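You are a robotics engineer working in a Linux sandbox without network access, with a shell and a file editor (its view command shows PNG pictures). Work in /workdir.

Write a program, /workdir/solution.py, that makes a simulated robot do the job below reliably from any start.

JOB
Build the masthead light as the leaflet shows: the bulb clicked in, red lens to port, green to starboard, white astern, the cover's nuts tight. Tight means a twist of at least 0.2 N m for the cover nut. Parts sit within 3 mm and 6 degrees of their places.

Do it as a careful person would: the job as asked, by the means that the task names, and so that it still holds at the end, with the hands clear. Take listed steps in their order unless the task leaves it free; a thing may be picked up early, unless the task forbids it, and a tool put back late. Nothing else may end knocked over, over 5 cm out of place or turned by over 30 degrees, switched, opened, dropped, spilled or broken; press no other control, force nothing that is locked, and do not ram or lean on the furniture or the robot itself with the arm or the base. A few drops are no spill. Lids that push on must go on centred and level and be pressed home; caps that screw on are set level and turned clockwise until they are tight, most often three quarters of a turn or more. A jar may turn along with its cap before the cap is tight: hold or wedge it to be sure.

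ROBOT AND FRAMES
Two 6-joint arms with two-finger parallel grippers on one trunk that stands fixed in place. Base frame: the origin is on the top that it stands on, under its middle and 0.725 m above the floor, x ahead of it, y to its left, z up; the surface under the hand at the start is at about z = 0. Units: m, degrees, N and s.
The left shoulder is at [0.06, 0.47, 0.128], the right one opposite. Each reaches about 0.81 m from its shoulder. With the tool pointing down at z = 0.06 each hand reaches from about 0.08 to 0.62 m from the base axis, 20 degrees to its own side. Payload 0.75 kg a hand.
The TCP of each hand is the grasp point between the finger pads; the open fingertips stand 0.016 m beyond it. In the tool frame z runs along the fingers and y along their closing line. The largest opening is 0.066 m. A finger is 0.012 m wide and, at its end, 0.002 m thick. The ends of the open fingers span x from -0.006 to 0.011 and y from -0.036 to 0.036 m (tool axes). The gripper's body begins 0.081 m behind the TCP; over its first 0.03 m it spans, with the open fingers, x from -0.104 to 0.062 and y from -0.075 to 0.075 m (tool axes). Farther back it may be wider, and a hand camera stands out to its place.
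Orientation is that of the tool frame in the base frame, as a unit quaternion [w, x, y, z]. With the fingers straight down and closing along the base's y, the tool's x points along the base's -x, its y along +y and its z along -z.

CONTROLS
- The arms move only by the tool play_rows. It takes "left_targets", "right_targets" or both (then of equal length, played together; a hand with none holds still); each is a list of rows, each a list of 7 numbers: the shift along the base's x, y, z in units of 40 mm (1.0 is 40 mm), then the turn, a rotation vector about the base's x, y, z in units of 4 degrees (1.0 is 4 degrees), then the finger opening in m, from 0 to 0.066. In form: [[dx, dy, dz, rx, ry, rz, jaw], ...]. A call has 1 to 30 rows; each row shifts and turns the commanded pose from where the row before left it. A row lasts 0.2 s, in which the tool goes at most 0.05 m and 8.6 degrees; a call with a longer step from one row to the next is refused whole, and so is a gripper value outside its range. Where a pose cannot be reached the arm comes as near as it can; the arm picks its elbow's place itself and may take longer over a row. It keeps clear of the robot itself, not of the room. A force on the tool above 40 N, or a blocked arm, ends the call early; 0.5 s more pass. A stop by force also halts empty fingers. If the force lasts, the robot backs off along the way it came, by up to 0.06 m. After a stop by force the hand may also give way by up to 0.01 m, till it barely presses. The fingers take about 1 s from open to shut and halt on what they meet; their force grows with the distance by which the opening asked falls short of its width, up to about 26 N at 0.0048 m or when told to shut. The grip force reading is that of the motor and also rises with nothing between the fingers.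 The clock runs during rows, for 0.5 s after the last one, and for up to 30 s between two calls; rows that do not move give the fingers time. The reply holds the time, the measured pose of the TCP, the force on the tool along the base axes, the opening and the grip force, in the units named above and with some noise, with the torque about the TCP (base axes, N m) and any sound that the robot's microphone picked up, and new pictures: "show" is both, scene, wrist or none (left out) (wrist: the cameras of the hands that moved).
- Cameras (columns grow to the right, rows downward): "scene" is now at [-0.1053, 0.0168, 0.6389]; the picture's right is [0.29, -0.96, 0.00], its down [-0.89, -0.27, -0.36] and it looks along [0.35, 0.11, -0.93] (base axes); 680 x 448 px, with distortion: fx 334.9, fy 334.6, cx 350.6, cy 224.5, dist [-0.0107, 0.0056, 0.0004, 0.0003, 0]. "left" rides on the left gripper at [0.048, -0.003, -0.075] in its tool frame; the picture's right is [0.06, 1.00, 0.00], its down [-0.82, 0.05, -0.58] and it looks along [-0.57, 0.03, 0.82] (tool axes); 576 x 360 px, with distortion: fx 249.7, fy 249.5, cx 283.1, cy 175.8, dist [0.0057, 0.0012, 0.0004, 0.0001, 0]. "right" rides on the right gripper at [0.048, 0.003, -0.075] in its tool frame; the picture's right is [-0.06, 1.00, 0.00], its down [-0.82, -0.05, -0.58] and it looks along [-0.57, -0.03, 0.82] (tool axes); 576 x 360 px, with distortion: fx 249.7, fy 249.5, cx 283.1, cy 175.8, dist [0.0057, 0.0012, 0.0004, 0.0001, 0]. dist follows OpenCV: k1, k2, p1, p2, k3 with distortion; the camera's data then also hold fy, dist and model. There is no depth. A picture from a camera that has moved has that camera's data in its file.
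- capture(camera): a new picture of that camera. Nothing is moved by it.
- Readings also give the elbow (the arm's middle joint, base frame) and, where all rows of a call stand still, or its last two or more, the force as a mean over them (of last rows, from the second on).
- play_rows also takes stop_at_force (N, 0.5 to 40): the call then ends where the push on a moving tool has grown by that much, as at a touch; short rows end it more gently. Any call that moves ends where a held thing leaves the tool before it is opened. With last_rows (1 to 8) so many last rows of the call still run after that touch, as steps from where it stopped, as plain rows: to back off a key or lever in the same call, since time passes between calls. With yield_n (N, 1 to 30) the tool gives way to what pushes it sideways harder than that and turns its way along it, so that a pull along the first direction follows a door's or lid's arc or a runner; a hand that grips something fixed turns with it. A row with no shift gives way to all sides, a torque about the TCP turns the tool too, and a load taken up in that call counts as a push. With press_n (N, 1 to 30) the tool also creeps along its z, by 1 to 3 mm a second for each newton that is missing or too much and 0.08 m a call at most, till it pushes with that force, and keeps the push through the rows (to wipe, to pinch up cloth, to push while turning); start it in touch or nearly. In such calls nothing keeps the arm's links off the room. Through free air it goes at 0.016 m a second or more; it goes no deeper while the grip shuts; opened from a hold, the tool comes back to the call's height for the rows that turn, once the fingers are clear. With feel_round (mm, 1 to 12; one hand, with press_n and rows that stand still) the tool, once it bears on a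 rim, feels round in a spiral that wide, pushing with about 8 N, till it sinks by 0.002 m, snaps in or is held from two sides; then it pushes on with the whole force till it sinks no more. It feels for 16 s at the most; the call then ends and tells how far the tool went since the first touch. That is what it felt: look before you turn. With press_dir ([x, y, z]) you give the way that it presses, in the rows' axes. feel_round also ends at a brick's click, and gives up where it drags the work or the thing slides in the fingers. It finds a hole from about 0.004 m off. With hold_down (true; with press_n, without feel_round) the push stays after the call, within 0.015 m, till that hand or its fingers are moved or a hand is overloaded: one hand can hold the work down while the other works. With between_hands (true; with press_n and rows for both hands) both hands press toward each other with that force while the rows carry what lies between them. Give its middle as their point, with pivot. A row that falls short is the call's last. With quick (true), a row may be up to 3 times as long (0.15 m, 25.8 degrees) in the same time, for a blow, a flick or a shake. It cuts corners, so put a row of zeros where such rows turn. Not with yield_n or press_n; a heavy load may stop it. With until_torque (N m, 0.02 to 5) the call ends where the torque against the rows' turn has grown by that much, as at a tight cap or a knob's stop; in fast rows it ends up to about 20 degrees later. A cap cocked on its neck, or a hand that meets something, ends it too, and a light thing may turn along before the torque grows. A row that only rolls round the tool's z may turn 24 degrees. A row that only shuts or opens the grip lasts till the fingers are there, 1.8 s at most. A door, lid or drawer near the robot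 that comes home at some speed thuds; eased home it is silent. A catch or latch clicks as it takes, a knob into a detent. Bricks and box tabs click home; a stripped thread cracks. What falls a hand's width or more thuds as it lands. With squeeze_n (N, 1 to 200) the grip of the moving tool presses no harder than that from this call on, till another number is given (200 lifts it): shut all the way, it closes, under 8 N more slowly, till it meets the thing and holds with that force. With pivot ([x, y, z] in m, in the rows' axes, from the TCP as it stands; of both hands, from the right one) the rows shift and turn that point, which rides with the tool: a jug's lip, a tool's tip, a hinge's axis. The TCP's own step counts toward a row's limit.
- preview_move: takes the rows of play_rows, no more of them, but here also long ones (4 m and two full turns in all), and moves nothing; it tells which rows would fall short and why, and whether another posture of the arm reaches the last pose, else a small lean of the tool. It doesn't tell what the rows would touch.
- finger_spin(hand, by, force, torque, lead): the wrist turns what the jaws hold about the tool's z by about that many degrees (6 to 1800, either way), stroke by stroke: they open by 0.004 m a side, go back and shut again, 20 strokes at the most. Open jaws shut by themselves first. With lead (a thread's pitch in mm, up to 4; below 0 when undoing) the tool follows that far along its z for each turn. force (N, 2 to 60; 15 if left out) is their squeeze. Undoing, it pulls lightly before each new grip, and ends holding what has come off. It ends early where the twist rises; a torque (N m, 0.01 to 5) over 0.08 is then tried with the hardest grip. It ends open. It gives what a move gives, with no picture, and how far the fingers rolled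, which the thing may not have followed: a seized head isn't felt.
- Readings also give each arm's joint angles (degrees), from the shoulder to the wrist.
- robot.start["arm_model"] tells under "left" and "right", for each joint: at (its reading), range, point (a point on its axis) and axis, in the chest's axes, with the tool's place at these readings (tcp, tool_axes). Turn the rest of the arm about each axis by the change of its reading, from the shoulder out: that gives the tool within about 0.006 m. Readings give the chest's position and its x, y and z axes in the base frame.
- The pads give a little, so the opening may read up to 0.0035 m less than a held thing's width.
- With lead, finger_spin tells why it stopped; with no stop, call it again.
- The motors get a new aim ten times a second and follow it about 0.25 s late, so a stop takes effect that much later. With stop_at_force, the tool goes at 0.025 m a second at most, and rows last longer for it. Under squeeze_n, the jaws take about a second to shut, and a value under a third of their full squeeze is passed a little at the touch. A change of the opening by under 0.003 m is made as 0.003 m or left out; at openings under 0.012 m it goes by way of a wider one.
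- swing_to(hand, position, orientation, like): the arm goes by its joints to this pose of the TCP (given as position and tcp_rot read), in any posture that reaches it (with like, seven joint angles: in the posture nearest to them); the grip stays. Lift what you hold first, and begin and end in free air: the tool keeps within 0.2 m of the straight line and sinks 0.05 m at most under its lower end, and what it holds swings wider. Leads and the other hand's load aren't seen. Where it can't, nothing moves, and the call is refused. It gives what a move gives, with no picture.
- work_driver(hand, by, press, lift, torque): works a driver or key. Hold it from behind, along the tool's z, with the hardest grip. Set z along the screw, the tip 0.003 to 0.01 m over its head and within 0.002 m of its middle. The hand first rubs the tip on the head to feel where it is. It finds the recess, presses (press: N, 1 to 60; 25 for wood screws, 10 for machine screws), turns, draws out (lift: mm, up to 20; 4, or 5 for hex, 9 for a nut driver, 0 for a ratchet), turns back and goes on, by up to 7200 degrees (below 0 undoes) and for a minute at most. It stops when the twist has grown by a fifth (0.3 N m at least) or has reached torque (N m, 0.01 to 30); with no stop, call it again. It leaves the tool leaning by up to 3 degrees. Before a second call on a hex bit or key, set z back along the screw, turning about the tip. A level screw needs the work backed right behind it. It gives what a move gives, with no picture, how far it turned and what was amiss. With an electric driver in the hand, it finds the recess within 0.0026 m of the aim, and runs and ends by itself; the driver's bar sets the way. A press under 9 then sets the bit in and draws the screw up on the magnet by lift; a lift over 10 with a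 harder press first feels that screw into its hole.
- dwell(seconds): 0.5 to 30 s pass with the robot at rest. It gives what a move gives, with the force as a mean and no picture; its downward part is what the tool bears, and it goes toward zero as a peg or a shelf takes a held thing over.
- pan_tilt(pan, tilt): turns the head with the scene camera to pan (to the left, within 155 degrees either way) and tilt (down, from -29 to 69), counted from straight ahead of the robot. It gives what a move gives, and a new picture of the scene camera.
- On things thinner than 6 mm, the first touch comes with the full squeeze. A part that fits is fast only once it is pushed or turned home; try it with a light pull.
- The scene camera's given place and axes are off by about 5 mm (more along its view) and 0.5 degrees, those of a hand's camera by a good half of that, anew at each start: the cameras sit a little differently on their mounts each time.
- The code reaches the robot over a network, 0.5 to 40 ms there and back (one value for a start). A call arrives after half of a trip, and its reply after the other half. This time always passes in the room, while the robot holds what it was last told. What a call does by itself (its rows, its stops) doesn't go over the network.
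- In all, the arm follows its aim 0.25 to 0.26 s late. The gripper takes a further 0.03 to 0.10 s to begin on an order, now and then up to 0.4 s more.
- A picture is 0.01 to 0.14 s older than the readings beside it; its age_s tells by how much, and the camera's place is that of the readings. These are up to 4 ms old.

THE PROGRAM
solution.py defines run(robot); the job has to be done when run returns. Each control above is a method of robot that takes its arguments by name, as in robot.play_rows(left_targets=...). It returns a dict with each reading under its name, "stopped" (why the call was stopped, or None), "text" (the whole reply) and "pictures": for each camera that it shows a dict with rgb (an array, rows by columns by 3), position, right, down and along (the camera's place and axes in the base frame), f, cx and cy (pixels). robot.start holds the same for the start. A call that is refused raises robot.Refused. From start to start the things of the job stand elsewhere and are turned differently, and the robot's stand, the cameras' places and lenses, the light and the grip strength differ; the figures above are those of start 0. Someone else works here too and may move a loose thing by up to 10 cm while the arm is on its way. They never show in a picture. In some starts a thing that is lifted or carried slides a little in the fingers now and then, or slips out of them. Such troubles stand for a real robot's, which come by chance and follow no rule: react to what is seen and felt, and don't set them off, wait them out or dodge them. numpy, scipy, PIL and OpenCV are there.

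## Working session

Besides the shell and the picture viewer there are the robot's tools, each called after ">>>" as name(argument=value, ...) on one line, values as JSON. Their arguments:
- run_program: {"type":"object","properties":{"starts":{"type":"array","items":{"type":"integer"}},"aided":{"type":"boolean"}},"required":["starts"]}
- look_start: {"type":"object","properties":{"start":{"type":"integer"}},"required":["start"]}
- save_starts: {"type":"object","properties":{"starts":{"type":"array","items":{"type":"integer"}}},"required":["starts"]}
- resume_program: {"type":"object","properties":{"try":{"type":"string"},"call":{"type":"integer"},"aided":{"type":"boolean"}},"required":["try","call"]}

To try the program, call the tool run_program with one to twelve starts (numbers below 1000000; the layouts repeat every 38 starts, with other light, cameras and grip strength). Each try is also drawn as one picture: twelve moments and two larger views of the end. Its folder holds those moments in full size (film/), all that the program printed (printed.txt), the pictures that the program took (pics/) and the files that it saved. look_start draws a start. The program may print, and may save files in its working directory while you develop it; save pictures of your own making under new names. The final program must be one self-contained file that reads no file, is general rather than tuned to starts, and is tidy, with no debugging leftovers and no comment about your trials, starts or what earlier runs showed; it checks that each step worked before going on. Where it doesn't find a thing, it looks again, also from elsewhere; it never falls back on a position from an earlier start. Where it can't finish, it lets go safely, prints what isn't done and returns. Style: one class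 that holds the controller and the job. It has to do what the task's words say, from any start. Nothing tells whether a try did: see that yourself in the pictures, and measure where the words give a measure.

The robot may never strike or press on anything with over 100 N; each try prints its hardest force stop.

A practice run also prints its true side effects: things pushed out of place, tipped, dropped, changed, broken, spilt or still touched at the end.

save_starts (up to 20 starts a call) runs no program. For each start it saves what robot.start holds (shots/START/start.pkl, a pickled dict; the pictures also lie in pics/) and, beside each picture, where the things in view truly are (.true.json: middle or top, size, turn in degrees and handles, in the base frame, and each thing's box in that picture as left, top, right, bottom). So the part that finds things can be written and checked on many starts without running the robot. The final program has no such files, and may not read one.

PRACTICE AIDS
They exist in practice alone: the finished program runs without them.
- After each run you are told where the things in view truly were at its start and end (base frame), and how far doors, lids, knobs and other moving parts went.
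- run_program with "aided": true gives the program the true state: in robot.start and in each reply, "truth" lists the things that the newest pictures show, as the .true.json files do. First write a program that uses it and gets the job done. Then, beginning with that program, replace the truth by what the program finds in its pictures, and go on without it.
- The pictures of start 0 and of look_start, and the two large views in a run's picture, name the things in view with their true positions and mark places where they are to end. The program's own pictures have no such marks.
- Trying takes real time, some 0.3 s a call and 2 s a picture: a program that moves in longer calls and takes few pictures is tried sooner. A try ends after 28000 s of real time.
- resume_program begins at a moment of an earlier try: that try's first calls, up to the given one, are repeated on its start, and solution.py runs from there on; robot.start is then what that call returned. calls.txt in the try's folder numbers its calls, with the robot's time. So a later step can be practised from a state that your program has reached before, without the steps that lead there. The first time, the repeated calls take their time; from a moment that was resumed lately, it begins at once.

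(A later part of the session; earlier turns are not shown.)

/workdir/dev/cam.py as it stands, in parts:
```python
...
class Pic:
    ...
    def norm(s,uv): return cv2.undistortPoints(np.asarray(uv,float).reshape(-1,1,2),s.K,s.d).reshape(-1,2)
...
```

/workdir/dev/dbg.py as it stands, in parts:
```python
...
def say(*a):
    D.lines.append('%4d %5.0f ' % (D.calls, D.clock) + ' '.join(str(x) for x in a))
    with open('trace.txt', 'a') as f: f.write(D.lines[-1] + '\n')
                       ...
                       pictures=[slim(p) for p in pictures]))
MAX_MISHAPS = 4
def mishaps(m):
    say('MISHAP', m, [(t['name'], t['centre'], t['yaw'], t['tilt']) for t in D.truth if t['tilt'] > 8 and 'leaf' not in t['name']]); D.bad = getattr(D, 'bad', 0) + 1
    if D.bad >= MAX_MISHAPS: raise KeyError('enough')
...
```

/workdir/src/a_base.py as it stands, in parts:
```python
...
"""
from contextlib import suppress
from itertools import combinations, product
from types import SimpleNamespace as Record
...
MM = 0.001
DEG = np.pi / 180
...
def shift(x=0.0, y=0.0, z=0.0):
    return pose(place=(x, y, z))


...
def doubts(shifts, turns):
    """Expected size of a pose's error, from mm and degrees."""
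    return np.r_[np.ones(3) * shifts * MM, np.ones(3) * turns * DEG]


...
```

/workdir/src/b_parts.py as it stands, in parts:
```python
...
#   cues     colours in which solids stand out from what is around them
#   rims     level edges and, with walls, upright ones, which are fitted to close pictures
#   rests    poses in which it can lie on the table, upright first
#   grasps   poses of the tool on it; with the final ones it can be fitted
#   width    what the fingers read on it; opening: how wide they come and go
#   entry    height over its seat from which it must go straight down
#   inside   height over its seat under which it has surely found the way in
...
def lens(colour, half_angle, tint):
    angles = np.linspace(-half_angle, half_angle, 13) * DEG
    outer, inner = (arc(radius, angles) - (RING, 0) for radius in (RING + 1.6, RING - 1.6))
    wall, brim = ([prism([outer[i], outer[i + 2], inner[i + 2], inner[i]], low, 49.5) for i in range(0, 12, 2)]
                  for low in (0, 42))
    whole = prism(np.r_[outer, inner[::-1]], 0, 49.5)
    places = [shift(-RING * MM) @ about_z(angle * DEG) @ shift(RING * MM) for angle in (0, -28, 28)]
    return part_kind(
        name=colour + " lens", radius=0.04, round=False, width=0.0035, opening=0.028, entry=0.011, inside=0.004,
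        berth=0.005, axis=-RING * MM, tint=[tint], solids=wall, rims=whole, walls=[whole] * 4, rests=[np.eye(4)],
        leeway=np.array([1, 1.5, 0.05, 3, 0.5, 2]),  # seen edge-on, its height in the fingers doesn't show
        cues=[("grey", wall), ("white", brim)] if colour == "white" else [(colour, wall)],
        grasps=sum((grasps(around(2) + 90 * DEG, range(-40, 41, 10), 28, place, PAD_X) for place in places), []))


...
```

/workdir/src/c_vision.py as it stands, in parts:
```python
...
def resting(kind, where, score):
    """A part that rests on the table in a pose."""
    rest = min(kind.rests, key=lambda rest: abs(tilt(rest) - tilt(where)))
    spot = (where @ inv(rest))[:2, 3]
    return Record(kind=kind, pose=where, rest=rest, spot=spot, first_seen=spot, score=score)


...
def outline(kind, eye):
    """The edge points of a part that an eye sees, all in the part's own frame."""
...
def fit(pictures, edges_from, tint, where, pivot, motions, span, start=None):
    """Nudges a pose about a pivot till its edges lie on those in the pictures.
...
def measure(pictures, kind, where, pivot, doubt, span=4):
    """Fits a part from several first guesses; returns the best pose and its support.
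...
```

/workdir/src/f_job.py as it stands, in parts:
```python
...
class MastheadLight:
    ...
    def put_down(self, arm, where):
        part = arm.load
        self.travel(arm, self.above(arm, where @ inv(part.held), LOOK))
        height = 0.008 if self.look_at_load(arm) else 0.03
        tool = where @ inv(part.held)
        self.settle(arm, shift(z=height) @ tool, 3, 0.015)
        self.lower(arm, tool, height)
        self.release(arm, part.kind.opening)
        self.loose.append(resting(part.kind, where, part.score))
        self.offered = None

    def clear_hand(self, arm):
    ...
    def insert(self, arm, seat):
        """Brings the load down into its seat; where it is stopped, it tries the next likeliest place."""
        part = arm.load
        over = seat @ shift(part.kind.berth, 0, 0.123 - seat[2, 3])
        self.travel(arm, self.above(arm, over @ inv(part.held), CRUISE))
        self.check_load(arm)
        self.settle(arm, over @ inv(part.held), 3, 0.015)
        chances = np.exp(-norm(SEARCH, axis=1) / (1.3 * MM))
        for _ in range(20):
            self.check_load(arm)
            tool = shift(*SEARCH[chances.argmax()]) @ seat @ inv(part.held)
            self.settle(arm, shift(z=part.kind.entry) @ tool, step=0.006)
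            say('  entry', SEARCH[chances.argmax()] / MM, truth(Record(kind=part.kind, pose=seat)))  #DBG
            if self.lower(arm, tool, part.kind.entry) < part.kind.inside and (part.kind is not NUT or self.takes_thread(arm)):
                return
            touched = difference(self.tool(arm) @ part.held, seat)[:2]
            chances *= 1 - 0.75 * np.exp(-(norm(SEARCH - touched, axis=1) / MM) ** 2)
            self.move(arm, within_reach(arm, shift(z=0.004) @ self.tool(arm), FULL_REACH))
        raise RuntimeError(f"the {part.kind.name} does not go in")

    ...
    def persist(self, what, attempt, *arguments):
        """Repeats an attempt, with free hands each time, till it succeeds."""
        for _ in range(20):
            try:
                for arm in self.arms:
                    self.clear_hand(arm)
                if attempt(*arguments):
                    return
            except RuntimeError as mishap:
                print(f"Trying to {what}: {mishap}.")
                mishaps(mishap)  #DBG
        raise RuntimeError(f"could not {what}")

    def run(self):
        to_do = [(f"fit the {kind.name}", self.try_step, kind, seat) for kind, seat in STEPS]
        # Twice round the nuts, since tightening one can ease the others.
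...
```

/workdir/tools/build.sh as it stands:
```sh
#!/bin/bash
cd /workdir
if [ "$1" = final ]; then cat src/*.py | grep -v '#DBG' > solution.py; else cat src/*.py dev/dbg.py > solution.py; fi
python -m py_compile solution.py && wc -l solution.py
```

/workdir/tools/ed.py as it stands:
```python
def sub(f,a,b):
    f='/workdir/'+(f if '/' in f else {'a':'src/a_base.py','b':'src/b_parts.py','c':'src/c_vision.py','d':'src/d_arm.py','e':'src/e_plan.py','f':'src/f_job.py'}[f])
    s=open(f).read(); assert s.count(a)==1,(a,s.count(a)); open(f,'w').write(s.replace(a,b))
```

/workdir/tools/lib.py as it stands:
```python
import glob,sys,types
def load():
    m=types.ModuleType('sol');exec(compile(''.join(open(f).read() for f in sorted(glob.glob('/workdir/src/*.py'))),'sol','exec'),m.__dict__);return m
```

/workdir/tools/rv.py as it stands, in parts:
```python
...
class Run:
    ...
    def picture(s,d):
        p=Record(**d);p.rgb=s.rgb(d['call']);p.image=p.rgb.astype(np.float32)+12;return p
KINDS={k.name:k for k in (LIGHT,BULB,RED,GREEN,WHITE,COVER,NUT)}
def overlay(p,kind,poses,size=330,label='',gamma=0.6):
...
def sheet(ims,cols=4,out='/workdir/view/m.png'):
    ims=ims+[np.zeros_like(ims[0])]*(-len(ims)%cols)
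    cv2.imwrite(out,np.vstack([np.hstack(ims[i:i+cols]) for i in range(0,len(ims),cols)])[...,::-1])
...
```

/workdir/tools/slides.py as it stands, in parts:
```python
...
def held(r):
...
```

View /workdir/view/m.png

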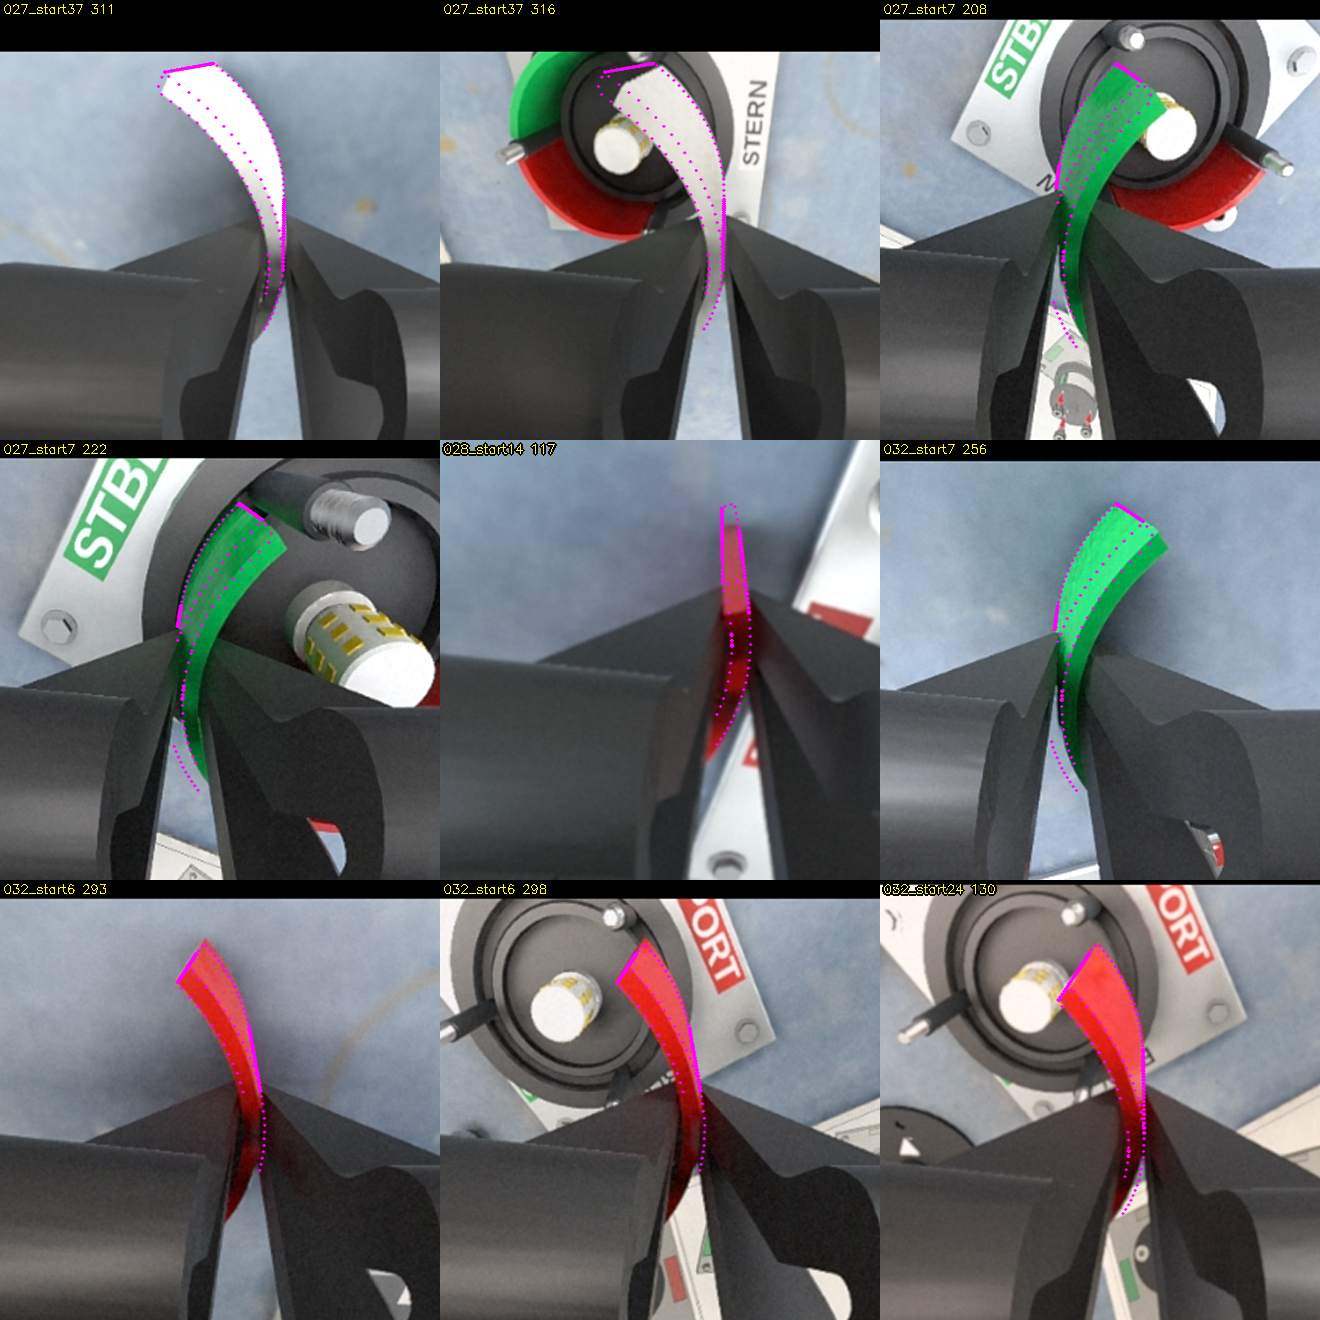

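```bash
cd /workdir && python - <<'E'
import sys;sys.path.insert(0,'tools')
from ed import sub
sub('b',"tint=np.eye(3), leeway=np.ones(6), fallen=","tint=np.eye(3), slides=None, fallen=")
sub('b',"        leeway=np.array([1, 1.5, 0.05, 3, 0.5, 2]),  # seen edge-on, its height in the fingers doesn't show\n","        slides=[doubts((2, 1.1, 0.2), (0.7, 4, 1))],  # seen edge-on, its height in the fingers doesn't show\n")
sub('f',"""        likely, turned = (measure([picture], part.kind, tool @ part.held, tool @ shift(z=0.008), size)
                          for size in part.kind.leeway * (doubt, doubts((3, 0.8, 4), (0.7, 8, 1))))
        where, support = turned if turned[1] > likely[1] + 0.2 else likely
        say('load support %.2f %.2f' % (likely[1], turned[1]),""","""        fits = [measure([picture], part.kind, tool @ part.held, tool @ shift(z=0.008), size)
                for size in part.kind.slides or (doubt, doubts((3, 0.8, 4), (0.7, 8, 1)))]
        where, support = fits[-1] if fits[-1][1] > fits[0][1] + 0.2 else fits[0]
        say('load support %.2f %.2f' % (fits[0][1], fits[-1][1]),""")
E
export OMP_NUM_THREADS=1; time python tools/t_load.py t35 "for k in (RED,GREEN): k.tint=np.array(k.tint)*0.35"; python tools/t_load.py t20 "
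for k in (RED,GREEN): k.tint=np.array(k.tint)*0.2
WHITE.tint=np.array(WHITE.tint)*0.6"
```

```text
red 119 mean [-0.26  0.18  0.22] sd [0.87 1.11 0.85] max [3.37 4.34 3.8 ] n(|dz|>3) 1 support [0.66 0.71 0.77 0.66 0.71 0.77]
green 95 mean [ 0.11 -0.39  0.09] sd [0.4  0.78 1.11] max [1.27 3.57 4.03] n(|dz|>3) 0 support [0.52 0.6  0.77 0.52 0.6  0.77]
white 100 mean [-0.03 -0.4   0.12] sd [0.5  1.85 1.13] max [ 1.65 12.2   5.96] n(|dz|>3) 0 support [0.62 0.68 0.81 0.62 0.68 0.81]
('027_start37', 177, 'red lens', True) [-1.33  1.39  3.8   0.22] load support 0.72 0.72
('027_start7', 211, 'green lens', False) [ 0.55 -0.55  3.01  0.73] load support 0.82 0.82
('027_start7', 222, 'green lens', False) [ 0.97 -1.01  4.03  0.72] load support 0.80 0.80
('028_start14', 124, 'red lens', False) [0.54 4.34 1.18 0.3 ] load support 0.75 0.75
('028_start19', 252, 'white lens', True) [ 0.13 12.2   4.84  0.22] load support 0.67 0.67
('028_start19', 257, 'white lens', False) [1.65 9.25 3.03 0.83] load support 0.65 0.65
('028_start37', 137, 'red lens', True) [-1.12  1.29  3.67  0.19] load support 0.72 0.72
('032_start6', 726, 'white lens', False) [-0.52  0.16  5.96  0.12] load support 0.68 0.68
('032_start7', 256, 'green lens', True) [-0.08 -1.11  3.19  0.19] load support 0.77 0.77
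('032_start7', 261, 'green lens', False) [-0.16 -0.93  2.8   0.66] load support 0.82 0.82
('032_start7', 265, 'green lens', False) [ 0.61 -1.03  2.83  0.6 ] load support 0.82 0.82
('032_start7', 278, 'green lens', False) [ 0.22 -2.35  3.01  1.21] load support 0.79 0.79
red 119 mean [-0.23  0.27  0.21] sd [0.87 1.23 0.84] max [3.41 5.17 3.77] n(|dz|>3) 1 support [0.45 0.51 0.66 0.45 0.51 0.66]
green 95 mean [ 0.15 -0.45  0.07] sd [0.4  1.   0.93] max [1.3  3.35 3.18] n(|dz|>3) 0 support [0.27 0.37 0.61 0.27 0.37 0.61]
white 100 mean [-0.07 -0.21  0.2 ] sd [0.48 2.77 1.36] max [ 1.44 16.75  7.61] n(|dz|>3) 0 support [0.48 0.61 0.74 0.48 0.61 0.74]
('027_start37', 177, 'red lens', True) [-1.31  0.75  3.77  0.22] load support 0.64 0.64
('028_start14', 117, 'red lens', True) [-0.28  5.17  0.06  0.15] load support 0.44 0.44
('028_start14', 124, 'red lens', False) [0.54 4.28 1.24 0.3 ] load support 0.46 0.46
('028_start19', 252, 'white lens', True) [ 0.13 12.54  4.86  0.22] load support 0.64 0.64
('028_start19', 257, 'white lens', False) [-0.71 14.68  6.97  0.83] load support 0.64 0.64
('028_start19', 261, 'white lens', False) [-1.02 16.75  7.61  0.84] load support 0.60 0.60
('028_start37', 137, 'red lens', True) [-1.09  1.23  3.6   0.19] load support 0.64 0.64
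('032_start7', 256, 'green lens', True) [-0.09 -1.1   3.18  0.19] load support 0.69 0.69
('032_start7', 261, 'green lens', False) [-0.19 -0.84  2.83  0.66] load support 0.67 0.67
('032_start7', 265, 'green lens', False) [ 0.57 -1.02  2.84  0.6 ] load support 0.69 0.69
('032_start7', 278, 'green lens', False) [ 0.16 -2.65  2.93  1.21] load support 0.73 0.73
real	2m6.767s
user	4m8.258s
sys	0m1.208s
```

```bash
cd /workdir && export OMP_NUM_THREADS=1; python tools/t_load.py w1 "
for k in (RED,GREEN): k.tint=np.array(k.tint)*0.5
for k in (RED,GREEN,WHITE): k.walls=k.walls[:1]"; python tools/t_load.py w2 "
for k in (RED,GREEN): k.tint=np.array(k.tint)*0.5
for k in (RED,GREEN,WHITE): k.walls=k.walls[:2];k.slides=[doubts((1.1, 1.1, 0.2), (0.5, 1.4, 0.7))]"
```

```text
red 119 mean [-0.19  0.32  0.32] sd [0.83 1.07 0.94] max [3.36 4.61 3.16] n(|dz|>3) 1 support [0.6  0.65 0.74 0.6  0.65 0.74]
green 95 mean [ 0.11 -0.34 -0.04] sd [0.4  0.93 0.78] max [1.28 3.21 2.09] n(|dz|>3) 0 support [0.64 0.68 0.84 0.64 0.68 0.84]
white 100 mean [-0.01 -0.    0.03] sd [0.47 3.78 0.79] max [ 1.51 22.86  1.49] n(|dz|>3) 0 support [0.61 0.69 0.82 0.61 0.69 0.82]
('027_start17', 231, 'red lens', False) [-0.55  0.01  3.08  0.67] load support 0.59 0.59
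('028_start14', 124, 'red lens', False) [1.37 4.61 3.16 0.3 ] load support 0.73 0.73
('028_start19', 252, 'white lens', True) [ 0.25 22.86  0.73  0.22] load support 0.74 0.74
('028_start19', 257, 'white lens', False) [-0.06 20.13 -0.62  0.83] load support 0.77 0.77
('028_start19', 261, 'white lens', False) [-0.49 19.74 -0.8   0.84] load support 0.74 0.74
red 119 mean [-0.21  0.33  0.15] sd [0.83 1.22 0.81] max [3.35 5.23 1.81] n(|dz|>3) 1 support [0.65 0.67 0.75 0.65 0.67 0.75]
green 95 mean [ 0.11 -0.35 -0.13] sd [0.39 0.59 0.77] max [1.27 3.16 2.18] n(|dz|>3) 0 support [0.64 0.67 0.81 0.64 0.67 0.81]
white 100 mean [-0.03  0.06 -0.03] sd [0.47 3.93 0.75] max [ 1.44 22.89  1.53] n(|dz|>3) 0 support [0.58 0.66 0.81 0.58 0.66 0.81]
('028_start14', 117, 'red lens', True) [-0.33  4.18  0.26  0.15] load support 0.67 0.67
('028_start14', 124, 'red lens', False) [0.51 4.37 1.15 0.3 ] load support 0.73 0.73
('028_start19', 252, 'white lens', True) [ 0.25 22.89  0.72  0.22] load support 0.65 0.65
('028_start19', 257, 'white lens', False) [-0.08 22.79 -0.61  0.83] load support 0.66 0.66
('028_start19', 261, 'white lens', False) [-0.49 19.83 -0.82  0.84] load support 0.65 0.65
('032_start22', 137, 'red lens', False) [-0.45  5.23  0.01  1.17] load support 0.67 0.67
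('032_start7', 229, 'red lens', False) [-1.35  4.02  1.76  0.65] load support 0.65 0.65
```

```bash
cd /workdir && cat > /tmp/v.py <<'E'
import sys;sys.path.insert(0,'/workdir/tools')
arg=sys.argv[1:];sys.argv=sys.argv[:1]
from t_load import *
exec(arg[0])
ims=[]
want=eval(arg[1])
for nm,res in zip(want,Pool(2).map(go,want)):
    r=Run(nm)
    for x in res:
        if x[1] in want[nm]:
            f=[f for f in r.fits if f['call']==x[1]][0];held=x[10]
            print(x[:3],np.array(x[4:8]),x[8],held[:3,3]/MM,Rotation.from_matrix(held[:3,:3]).as_euler('zyx',True))
            ims.append(overlay(r.picture(f['pictures'][0]),KINDS[f['kind']],[f['where'],x[9]],size=440,label='%s %d'%(nm,x[1]),gamma=0.8))
sheet(ims,3)
E
OMP_NUM_THREADS=1 python /tmp/v.py "
for k in (RED,GREEN): k.tint=np.array(k.tint)*0.5
for k in (RED,GREEN,WHITE): k.walls=k.walls[:2];k.slides=[doubts((1.1, 1.1, 0.2), (0.5, 1.4, 0.7))]" "{'028_start19':(252,257),'032_start22':(128,137),'032_start7':(229,256)}"; grep -E "MISHAP" runs/028_start19/trace.txt runs/028_start18/trace.txt| cut -c1-200
```

```text
('028_start19', 252, 'white lens') [ 0.25 22.89  0.72  0.22] load support 0.65 0.65 [ 1.93 -1.7  44.02] [  91.02   -0.34 -179.13]
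('028_start19', 257, 'white lens') [-0.08 22.79 -0.61  0.83] load support 0.66 0.66 [ 2.41 -1.62 44.02] [  90.67   -0.38 -179.24]
('032_start22', 128, 'red lens') [-0.2   1.43 -0.74  1.21] load support 0.79 0.79 [ 2.5   1.1  43.92] [-89.92  -1.15 179.1 ]
('032_start22', 137, 'red lens') [-0.45  5.23  0.01  1.17] load support 0.67 0.67 [ 4.24  1.4  43.91] [-86.3   -0.35 178.54]
('032_start7', 229, 'red lens') [-1.35  4.02  1.76  0.65] load support 0.65 0.65 [ 4.74  1.28 44.89] [-86.61  -0.31 178.93]
('032_start7', 256, 'green lens') [-0.05 -0.54  0.6   0.19] load support 0.79 0.79 [ 0.82  0.05 43.55] [  93.13   -0.02 -179.53]
runs/028_start19/trace.txt: 257   350 MISHAP the white lens has slid in the fingers []
runs/028_start18/trace.txt: 223   296 MISHAP the green lens has slid in the fingers []
```

View /workdir/view/m.png

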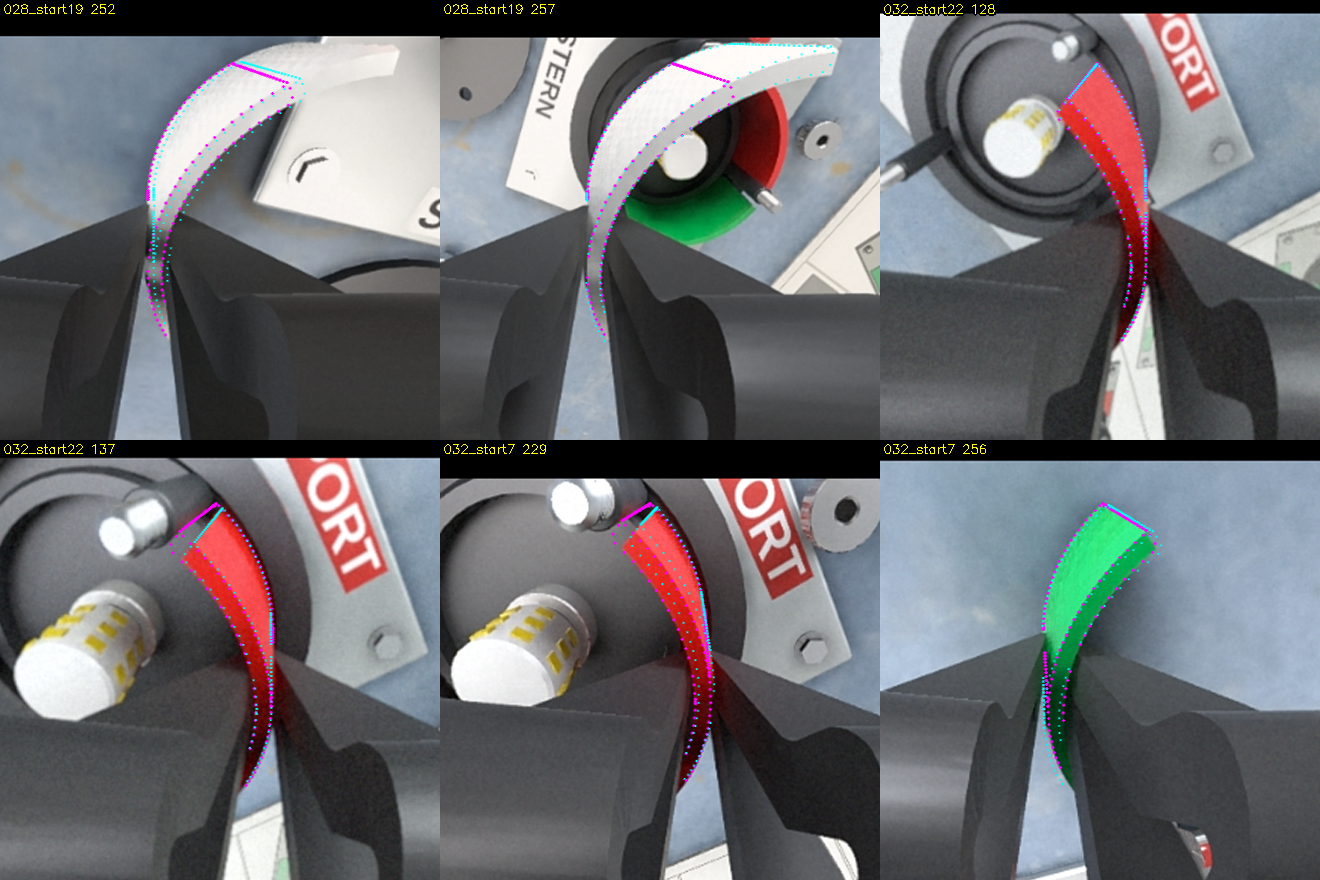

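```bash
cd /workdir && python - <<'E'
import sys;sys.path.insert(0,'tools')
from ed import sub
sub('b',"slides=[doubts((2, 1.1, 0.2), (0.7, 4, 1))]","slides=[doubts((1.5, 1.1, 0.2), (0.9, 3, 1.4))]")
sub('b',"walls=[whole] * 4","walls=[whole] * 2")
sub('b',"(1, -1, 0))","(0.5, -0.5, 0))")
sub('b',"(-1, 1.3, -0.3))","(-0.5, 0.65, -0.15))")
sub('c',"""    fits = [fit(pictures, lambda eye: outline(kind, eye), kind.tint""","""    if kind.axis:
        starts += [side * size * np.eye(len(motions))[-1] for size in (3.7, 4.8, 5.9, 7) for side in (-1, 1)]
    fits = [fit(pictures, lambda eye: outline(kind, eye), kind.tint""")
E
cat > tools/t_insp.py <<'E'
"""replays table and seat measurements of lenses against the truth"""
import sys;sys.path.insert(0,'/workdir/tools')
from rv import *
from multiprocessing import Pool
def go(nm):
    r=Run(nm);res={}
    for f in r.fits:
        k=KINDS[f['kind']]
        if 'lens' not in k.name or f['pictures'][0].get('width',1)<0.01: continue
        c=[t for t in f['truth'] if t['name']==k.name]
        if not c: continue
        W,s=measure([r.picture(p) for p in f['pictures']],k,f['where'],f['pivot'],f['doubt'])
        dy=lambda W:(np.arctan2(W[1,0],W[0,0])/DEG-c[0]['yaw']+180)%360-180
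        res.setdefault(f['call'],[]).append((nm,f['call'],k.name,W[2,3]>.03,s,dy(W),f['result'][1],dy(f['result'][0]),norm(W[:2,3]-f['result'][0][:2,3])/MM))
    return [max(v,key=lambda x:x[4])[:6]+max(v,key=lambda x:x[6])[6:] for v in res.values()]
if len(sys.argv)>1: exec(sys.argv[1])
if __name__=='__main__':
    names=[os.path.basename(os.path.dirname(f)) for f in sorted(glob.glob('/workdir/runs/0*/dbg.pkl')) if os.path.basename(os.path.dirname(f))[:3] in ('027','028','032')]
    res=sum(Pool(2).map(go,names),[])
    for k in ('red','green','white'):
      for seat in (0,1):
        v=np.array([x[4:] for x in res if k in x[2] and x[3]==seat])
        print(k,seat,len(v),'new support',np.percentile(v[:,0],(0,10,50)),'yaw sd %.2f'%v[:,1].std(),'old',np.percentile(v[:,2],(0,10,50)),'%.2f'%v[:,3].std())
    for x in res:
        if max(abs(x[5]),abs(x[7]))>3.5 or x[4]<.45: print(x[:4],np.array(x[4:]))
E
export OMP_NUM_THREADS=1; time python tools/t_load.py n; time python tools/t_insp.py
```

```text
red 119 mean [-0.21  0.36  0.21] sd [0.83 1.18 0.85] max [3.36 4.48 2.02] n(|dz|>3) 1 support [0.65 0.68 0.75 0.65 0.68 0.75]
green 95 mean [ 0.11 -0.42 -0.08] sd [0.4  0.72 0.8 ] max [1.27 3.21 2.33] n(|dz|>3) 0 support [0.64 0.67 0.81 0.64 0.67 0.81]
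white 100 mean [-0.02 -0.4  -0.01] sd [0.47 2.51 0.76] max [ 1.43 22.83  1.52] n(|dz|>3) 0 support [0.61 0.68 0.81 0.61 0.68 0.81]
('028_start14', 117, 'red lens', True) [-0.29  4.17  0.22  0.15] load support 0.67 0.67
('028_start14', 124, 'red lens', False) [0.78 4.48 2.02 0.3 ] load support 0.74 0.74
('028_start19', 252, 'white lens', True) [ 0.25 22.83  0.75  0.22] load support 0.65 0.65
('032_start7', 229, 'red lens', False) [-1.36  4.04  1.77  0.65] load support 0.65 0.65
red 0 73 new support [0.57 0.65 0.74] yaw sd 2.05 old [0.59 0.73 0.82] 2.44
red 1 23 new support [0.64 0.65 0.71] yaw sd 0.54 old [0.68 0.69 0.76] 0.54
green 0 48 new support [0.51 0.63 0.71] yaw sd 0.51 old [0.69 0.75 0.81] 0.69
green 1 23 new support [0.76 0.77 0.84] yaw sd 0.44 old [0.78 0.81 0.88] 0.44
white 0 57 new support [0.53 0.56 0.63] yaw sd 3.24 old [0.52 0.67 0.76] 3.79
white 1 23 new support [0.55 0.58 0.63] yaw sd 0.99 old [0.67 0.68 0.73] 1.08
('027_start37', 68, 'white lens', np.False_) [ 0.58 -4.98  0.73 -5.3   0.26]
('027_start37', 169, 'red lens', np.False_) [0.57 4.73 0.67 5.28 0.32]
('027_start37', 301, 'white lens', np.False_) [ 0.63 -5.12  0.74 -5.12  0.05]
('028_start14', 112, 'red lens', np.False_) [0.69 3.72 0.75 4.09 0.55]
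('028_start19', 244, 'white lens', np.False_) [ 0.59  1.1   0.67 13.39  9.02]
('028_start19', 247, 'white lens', np.False_) [ 0.53 22.69  0.62 23.11  0.87]
('028_start37', 130, 'red lens', np.False_) [0.59 6.63 0.69 6.09 1.18]
('028_start37', 132, 'red lens', np.False_) [ 0.6  12.06  0.72 -2.4   0.97]
('032_start12', 202, 'white lens', np.False_) [ 0.57 -0.53  0.64  4.3   3.7 ]
('032_start12', 205, 'white lens', np.False_) [ 0.56 -0.54  0.52  6.03  5.66]
('032_start7', 116, 'red lens', np.False_) [  0.64  -0.53   0.61 -14.5   11.56]
('032_start7', 124, 'red lens', np.False_) [ 0.69  0.35  0.67 -9.11  7.01]
('032_start7', 127, 'red lens', np.False_) [ 0.73 -5.35  0.79 -5.78  0.27]
real	2m32.895s
user	4m56.034s
sys	0m1.437s

real	2m39.929s
user	5m13.192s
sys	0m1.983s
```

```bash
cd /workdir && sed -i 's/entry=0.011, inside=0.004,/entry=0.012, inside=0.0052,/' src/b_parts.py && grep -vE " settle | lower | cal |^    | pull |stock (cover|red|green|white|bulb)" runs/032_start6/trace.txt | awk '$1>=940' | cut -c1-230 | head -70; ls runs/032_start6 runs/032_start6/film
```

```text
 944  1331 inspect nut score 0.93 support 0.83 (140.5 23.9 0.0 y0.0 t0.0) T [139, 26, 12] y-123.0 t0 foot 0.0
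 948  1335 inspect nut score 0.93 support 0.74 (140.5 24.2 0.0 y0.0 t0.0) T [139, 26, 12] y-123.0 t0 foot 0.0
 957  1346 grip 0.0236 [ 0.26 -0.25  0.95 -0.07  0.03 -0.07]
 958  1346 load support 0.71 0.84 [-0.09 -0.85  0.   -0.   -0.   -0.  ] (141.0 23.7 -0.0 y0.1 t0.0) T [139, 26, 12] y-123.0 t0 foot 0.0
 964  1358 load support 0.62 0.88 [ 0.68 -0.2  -1.52  0.06 -1.13  0.01] (374.2 45.1 168.4 y176.5 t1.5) T [372, 51, 179] y53.0 t0 foot 0.167
 968  1362 load support 0.89 0.87 [ 0.  -0.  -0.1  0.  -0.   0. ] (372.0 43.8 124.8 y176.4 t0.5) T [370, 49, 135] y53.0 t2 foot 0.123
 973  1367   entry [0. 0.] T [370, 49, 129] y53.0 t1 foot 0.118
 977  1371   bears [0.64 0.58 5.99] want 0.5 [6.7, -8.1, 9.7] T [370, 50, 124] y53.0 t0 foot 0.112
1034  1478   down after 5 -87.80068532435483
1044  1494 seated support 0.84 [ 0.25 -0.8  -0.    0.    0.   -0.  ] T [371, 50, 118] y172.0 t0 foot 0.107
1049  1501 stock nut [(0.79, 0, [278.0, -118.0]), (0.71, 0, [372.0, -94.0]), (0.52, 90, [480.0, -94.0])]
1051  1501 leg nut right cost 2.07 grasp (278.0 -118.0 23.0 y-140.0 t180.0) stop (160.0 -60.0 0.0 y30.0 t0.0)
1055  1509 inspect nut score 0.91 support 0.85 (277.1 -121.6 0.0 y0.0 t0.0) T [278, -115, 12] y46.0 t0 foot 0.0
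1058  1512 inspect nut score 0.91 support 0.80 (277.0 -121.9 0.0 y0.0 t0.0) T [278, -115, 12] y46.0 t0 foot 0.0
1062  1519 grip 0.0236 [-0.37 -0.2   0.09  0.05  0.06 -0.5 ]
1063  1519 load support 0.76 0.87 [-0.32  0.46  0.   -0.    0.   -0.  ] (277.0 -121.6 0.1 y0.1 t0.1) T [277, -115, 12] y46.0 t0 foot 0.0
1069  1526 load support 0.76 0.78 [ 0.    0.   -0.24  0.    0.    0.  ] (160.2 -59.8 66.7 y30.1 t0.0) T [160, -55, 79] y76.0 t0 foot 0.067
1075  1533   bears [ 0.41  0.72 -0.34] want -4.0 [-0.4, 0.5, 9.4] T [160, -53, 12] y77.0 t0 foot 0.0
1084  1544 stock nut [(0.87, 0, [162.0, -58.0]), (0.7, 0, [372.0, -94.0]), (0.52, 90, [480.0, -94.0])]
1086  1544 leg nut left cost 0.01 grasp (162.0 -58.0 23.0 y100.0 t180.0) stop None
1090  1556 inspect nut score 0.93 support 0.73 (141.6 -51.1 0.0 y0.0 t0.0) T [128, -45, 12] y78.0 t0 foot 0.0
1091  1556 leg nut left cost 0.01 grasp (141.6 -51.1 23.0 y100.0 t180.0) stop None
1098  1564 inspect nut score 0.30 support 0.06 (149.1 -47.7 0.0 y0.0 t0.0) T [100, -38, 12] y78.0 t0 foot 0.0
1098  1564 MISHAP the nut is not where it was seen []
1104  1573 stock nut [(0.9, 0, [100.0, -40.0]), (0.72, 0, [372.0, -94.0]), (0.51, 90, [480.0, -94.0])]
1106  1573 leg nut left cost 0.24 grasp (100.0 -40.0 23.0 y140.0 t180.0) stop None
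1111  1584 inspect nut score 0.92 support 0.81 (101.1 -40.4 0.0 y0.0 t0.0) T [100, -38, 12] y78.0 t0 foot 0.0
1113  1587 inspect nut score 0.92 support 0.68 (101.7 -40.6 0.0 y0.0 t0.0) T [100, -38, 12] y78.0 t0 foot 0.0
1117  1604 grip 0.0238 [-0.56 -0.11 -0.52 -0.13 -0.11  0.05]
1118  1604 load support 0.74 0.89 [ 1.48 -0.99  0.   -0.   -0.    0.  ] (101.0 -40.0 -0.0 y-0.1 t0.1) T [100, -38, 12] y78.0 t0 foot 0.0
1124  1614 load support 0.77 0.84 [ 0.    0.   -0.39  0.   -0.   -0.  ] (314.0 5.7 168.3 y128.8 t0.4) T [312, 11, 180] y-153.0 t0 foot 0.168
1127  1617 load support 0.74 0.85 [ 0.    0.   -0.05  0.    0.   -0.  ] (313.6 5.8 120.1 y128.5 t0.4) T [312, 11, 132] y-154.0 t0 foot 0.12
1131  1622   entry [0. 0.] T [311, 10, 132] y-153.0 t0 foot 0.121
1136  1626   bears [0.47 0.32 5.23] want -2.5 [2.3, -5.1, 13.8] T [312, 11, 124] y-154.0 t0 foot 0.112
1202  1735   down after 5 -73.10122964620966
1212  1751 seated support 0.87 [-0.12 -1.11  0.    0.    0.    0.  ] T [312, 11, 118] y-31.0 t0 foot 0.107
1217  1758 stock nut [(0.71, 0, [372.0, -94.0]), (0.51, 90, [480.0, -94.0])]
1218  1758 leg nut right cost 2.06 grasp (372.0 -94.0 23.0 y-120.0 t180.0) stop (160.0 -60.0 0.0 y0.0 t0.0)
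1222  1768 inspect nut score 0.90 support 0.88 (372.0 -96.5 0.0 y0.0 t0.0) T [372, -90, 12] y100.0 t0 foot 0.0
1224  1771 inspect nut score 0.91 support 0.81 (372.0 -96.9 0.0 y0.0 t0.0) T [372, -90, 12] y100.0 t0 foot 0.0
1229  1779 grip 0.0236 [-0.69 -0.28 -0.51  0.25 -0.12  0.28]
1230  1779 load support 0.77 0.91 [-0.01  0.41 -0.    0.   -0.   -0.  ] (371.6 -96.5 -0.1 y0.0 t0.1) T [372, -90, 12] y101.0 t0 foot 0.0
1236  1787 load support 0.77 0.81 [-0.   0.  -0.3  0.  -0.   0. ] (161.4 -59.9 69.7 y0.3 t0.3) T [161, -55, 81] y101.0 t0 foot 0.07
1248  1800   bears [ 0.41  1.02 -0.3 ] want -4.0 [0.0, -7.6, 10.9] T [160, -54, 12] y101.0 t0 foot 0.0
1257  1811 stock nut [(0.51, 90, [480.0, -94.0])]
1260  1820 stock nut [(0.51, 90, [480.0, -94.0]), (0.46, 0, [474.0, 70.0])]
1263  1829 stock nut [(0.6, 0, [486.0, -76.0])]
1270  1846 inspect nut score 0.49 support 0.53 (484.7 -79.9 12.0 y-75.4 t90.0) T [371, 50, 118] y172.0 t0 foot 0.107
1270  1846 leg nut left cost inf grasp (490.3 -101.1 5.1 y-75.4 t40.0) stop None
1270  1846 MISHAP the nut cannot be gripped where it is []
1270  1846 enough
1270  1846 cpu 413.498315931
runs/032_start6:
calls.txt
dbg.pkl
film
film.png
pics
printed.txt
solution.py
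trace.txt

runs/032_start6/film:
00_0s.png
01_41s.png
02_125s.png
03_280s.png
04_427s.png
05_603s.png
06_825s.png
07_959s.png
08_1100s.png
09_1470s.png
10_1657s.png
11_1846s.png
```

```bash
cd /workdir && python - <<'E'
import sys;sys.path.insert(0,'tools')
from ed import sub
sub('f',"""        self.loose.append(resting(part.kind, where, part.score))
        self.offered = None
""","""        self.loose.append(resting(part.kind, where, part.score))
        self.offered, self.phantoms = None, []
""")
sub('f',"""        for _ in range(20):
            try:
                for arm in self.arms:""","""        setbacks = Counter()
        for _ in range(24):
            try:
                for arm in self.arms:""")
sub('f',"""                mishaps(mishap)  #DBG
""","""                mishaps(mishap)  #DBG
                setbacks[str(mishap)] += 1
                if max(setbacks.values()) == 6:
                    break
""")
sub('a',"from contextlib import suppress\n","from collections import Counter\nfrom contextlib import suppress\n")
sub('b',"""#   rims     level edges""","""#   fallen   the same, when it doesn't stand upright
#   rims     level edges""")
sub('b',"""#   rests    poses""","""#   tint     mixes of red, green and blue in which those edges show
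#   axis     x of the upright axis round which its wall curves
#   rests    poses""")
sub('b',"""#   entry    height""","""#   slides   how it may move in the fingers, where that differs from the other parts
#   berth    how far outward of its seat it comes down past the posts
#   entry    height""")
sub('dev/dbg.py',"MAX_MISHAPS = 4","MAX_MISHAPS = 7")
E
tools/build.sh; rm -rf runs/00* runs/01* 2>/dev/null; df -h /workdir | tail -1
```

```text
1484 solution.py
/dev/vda        252G  3.4G   78G   5% /
```

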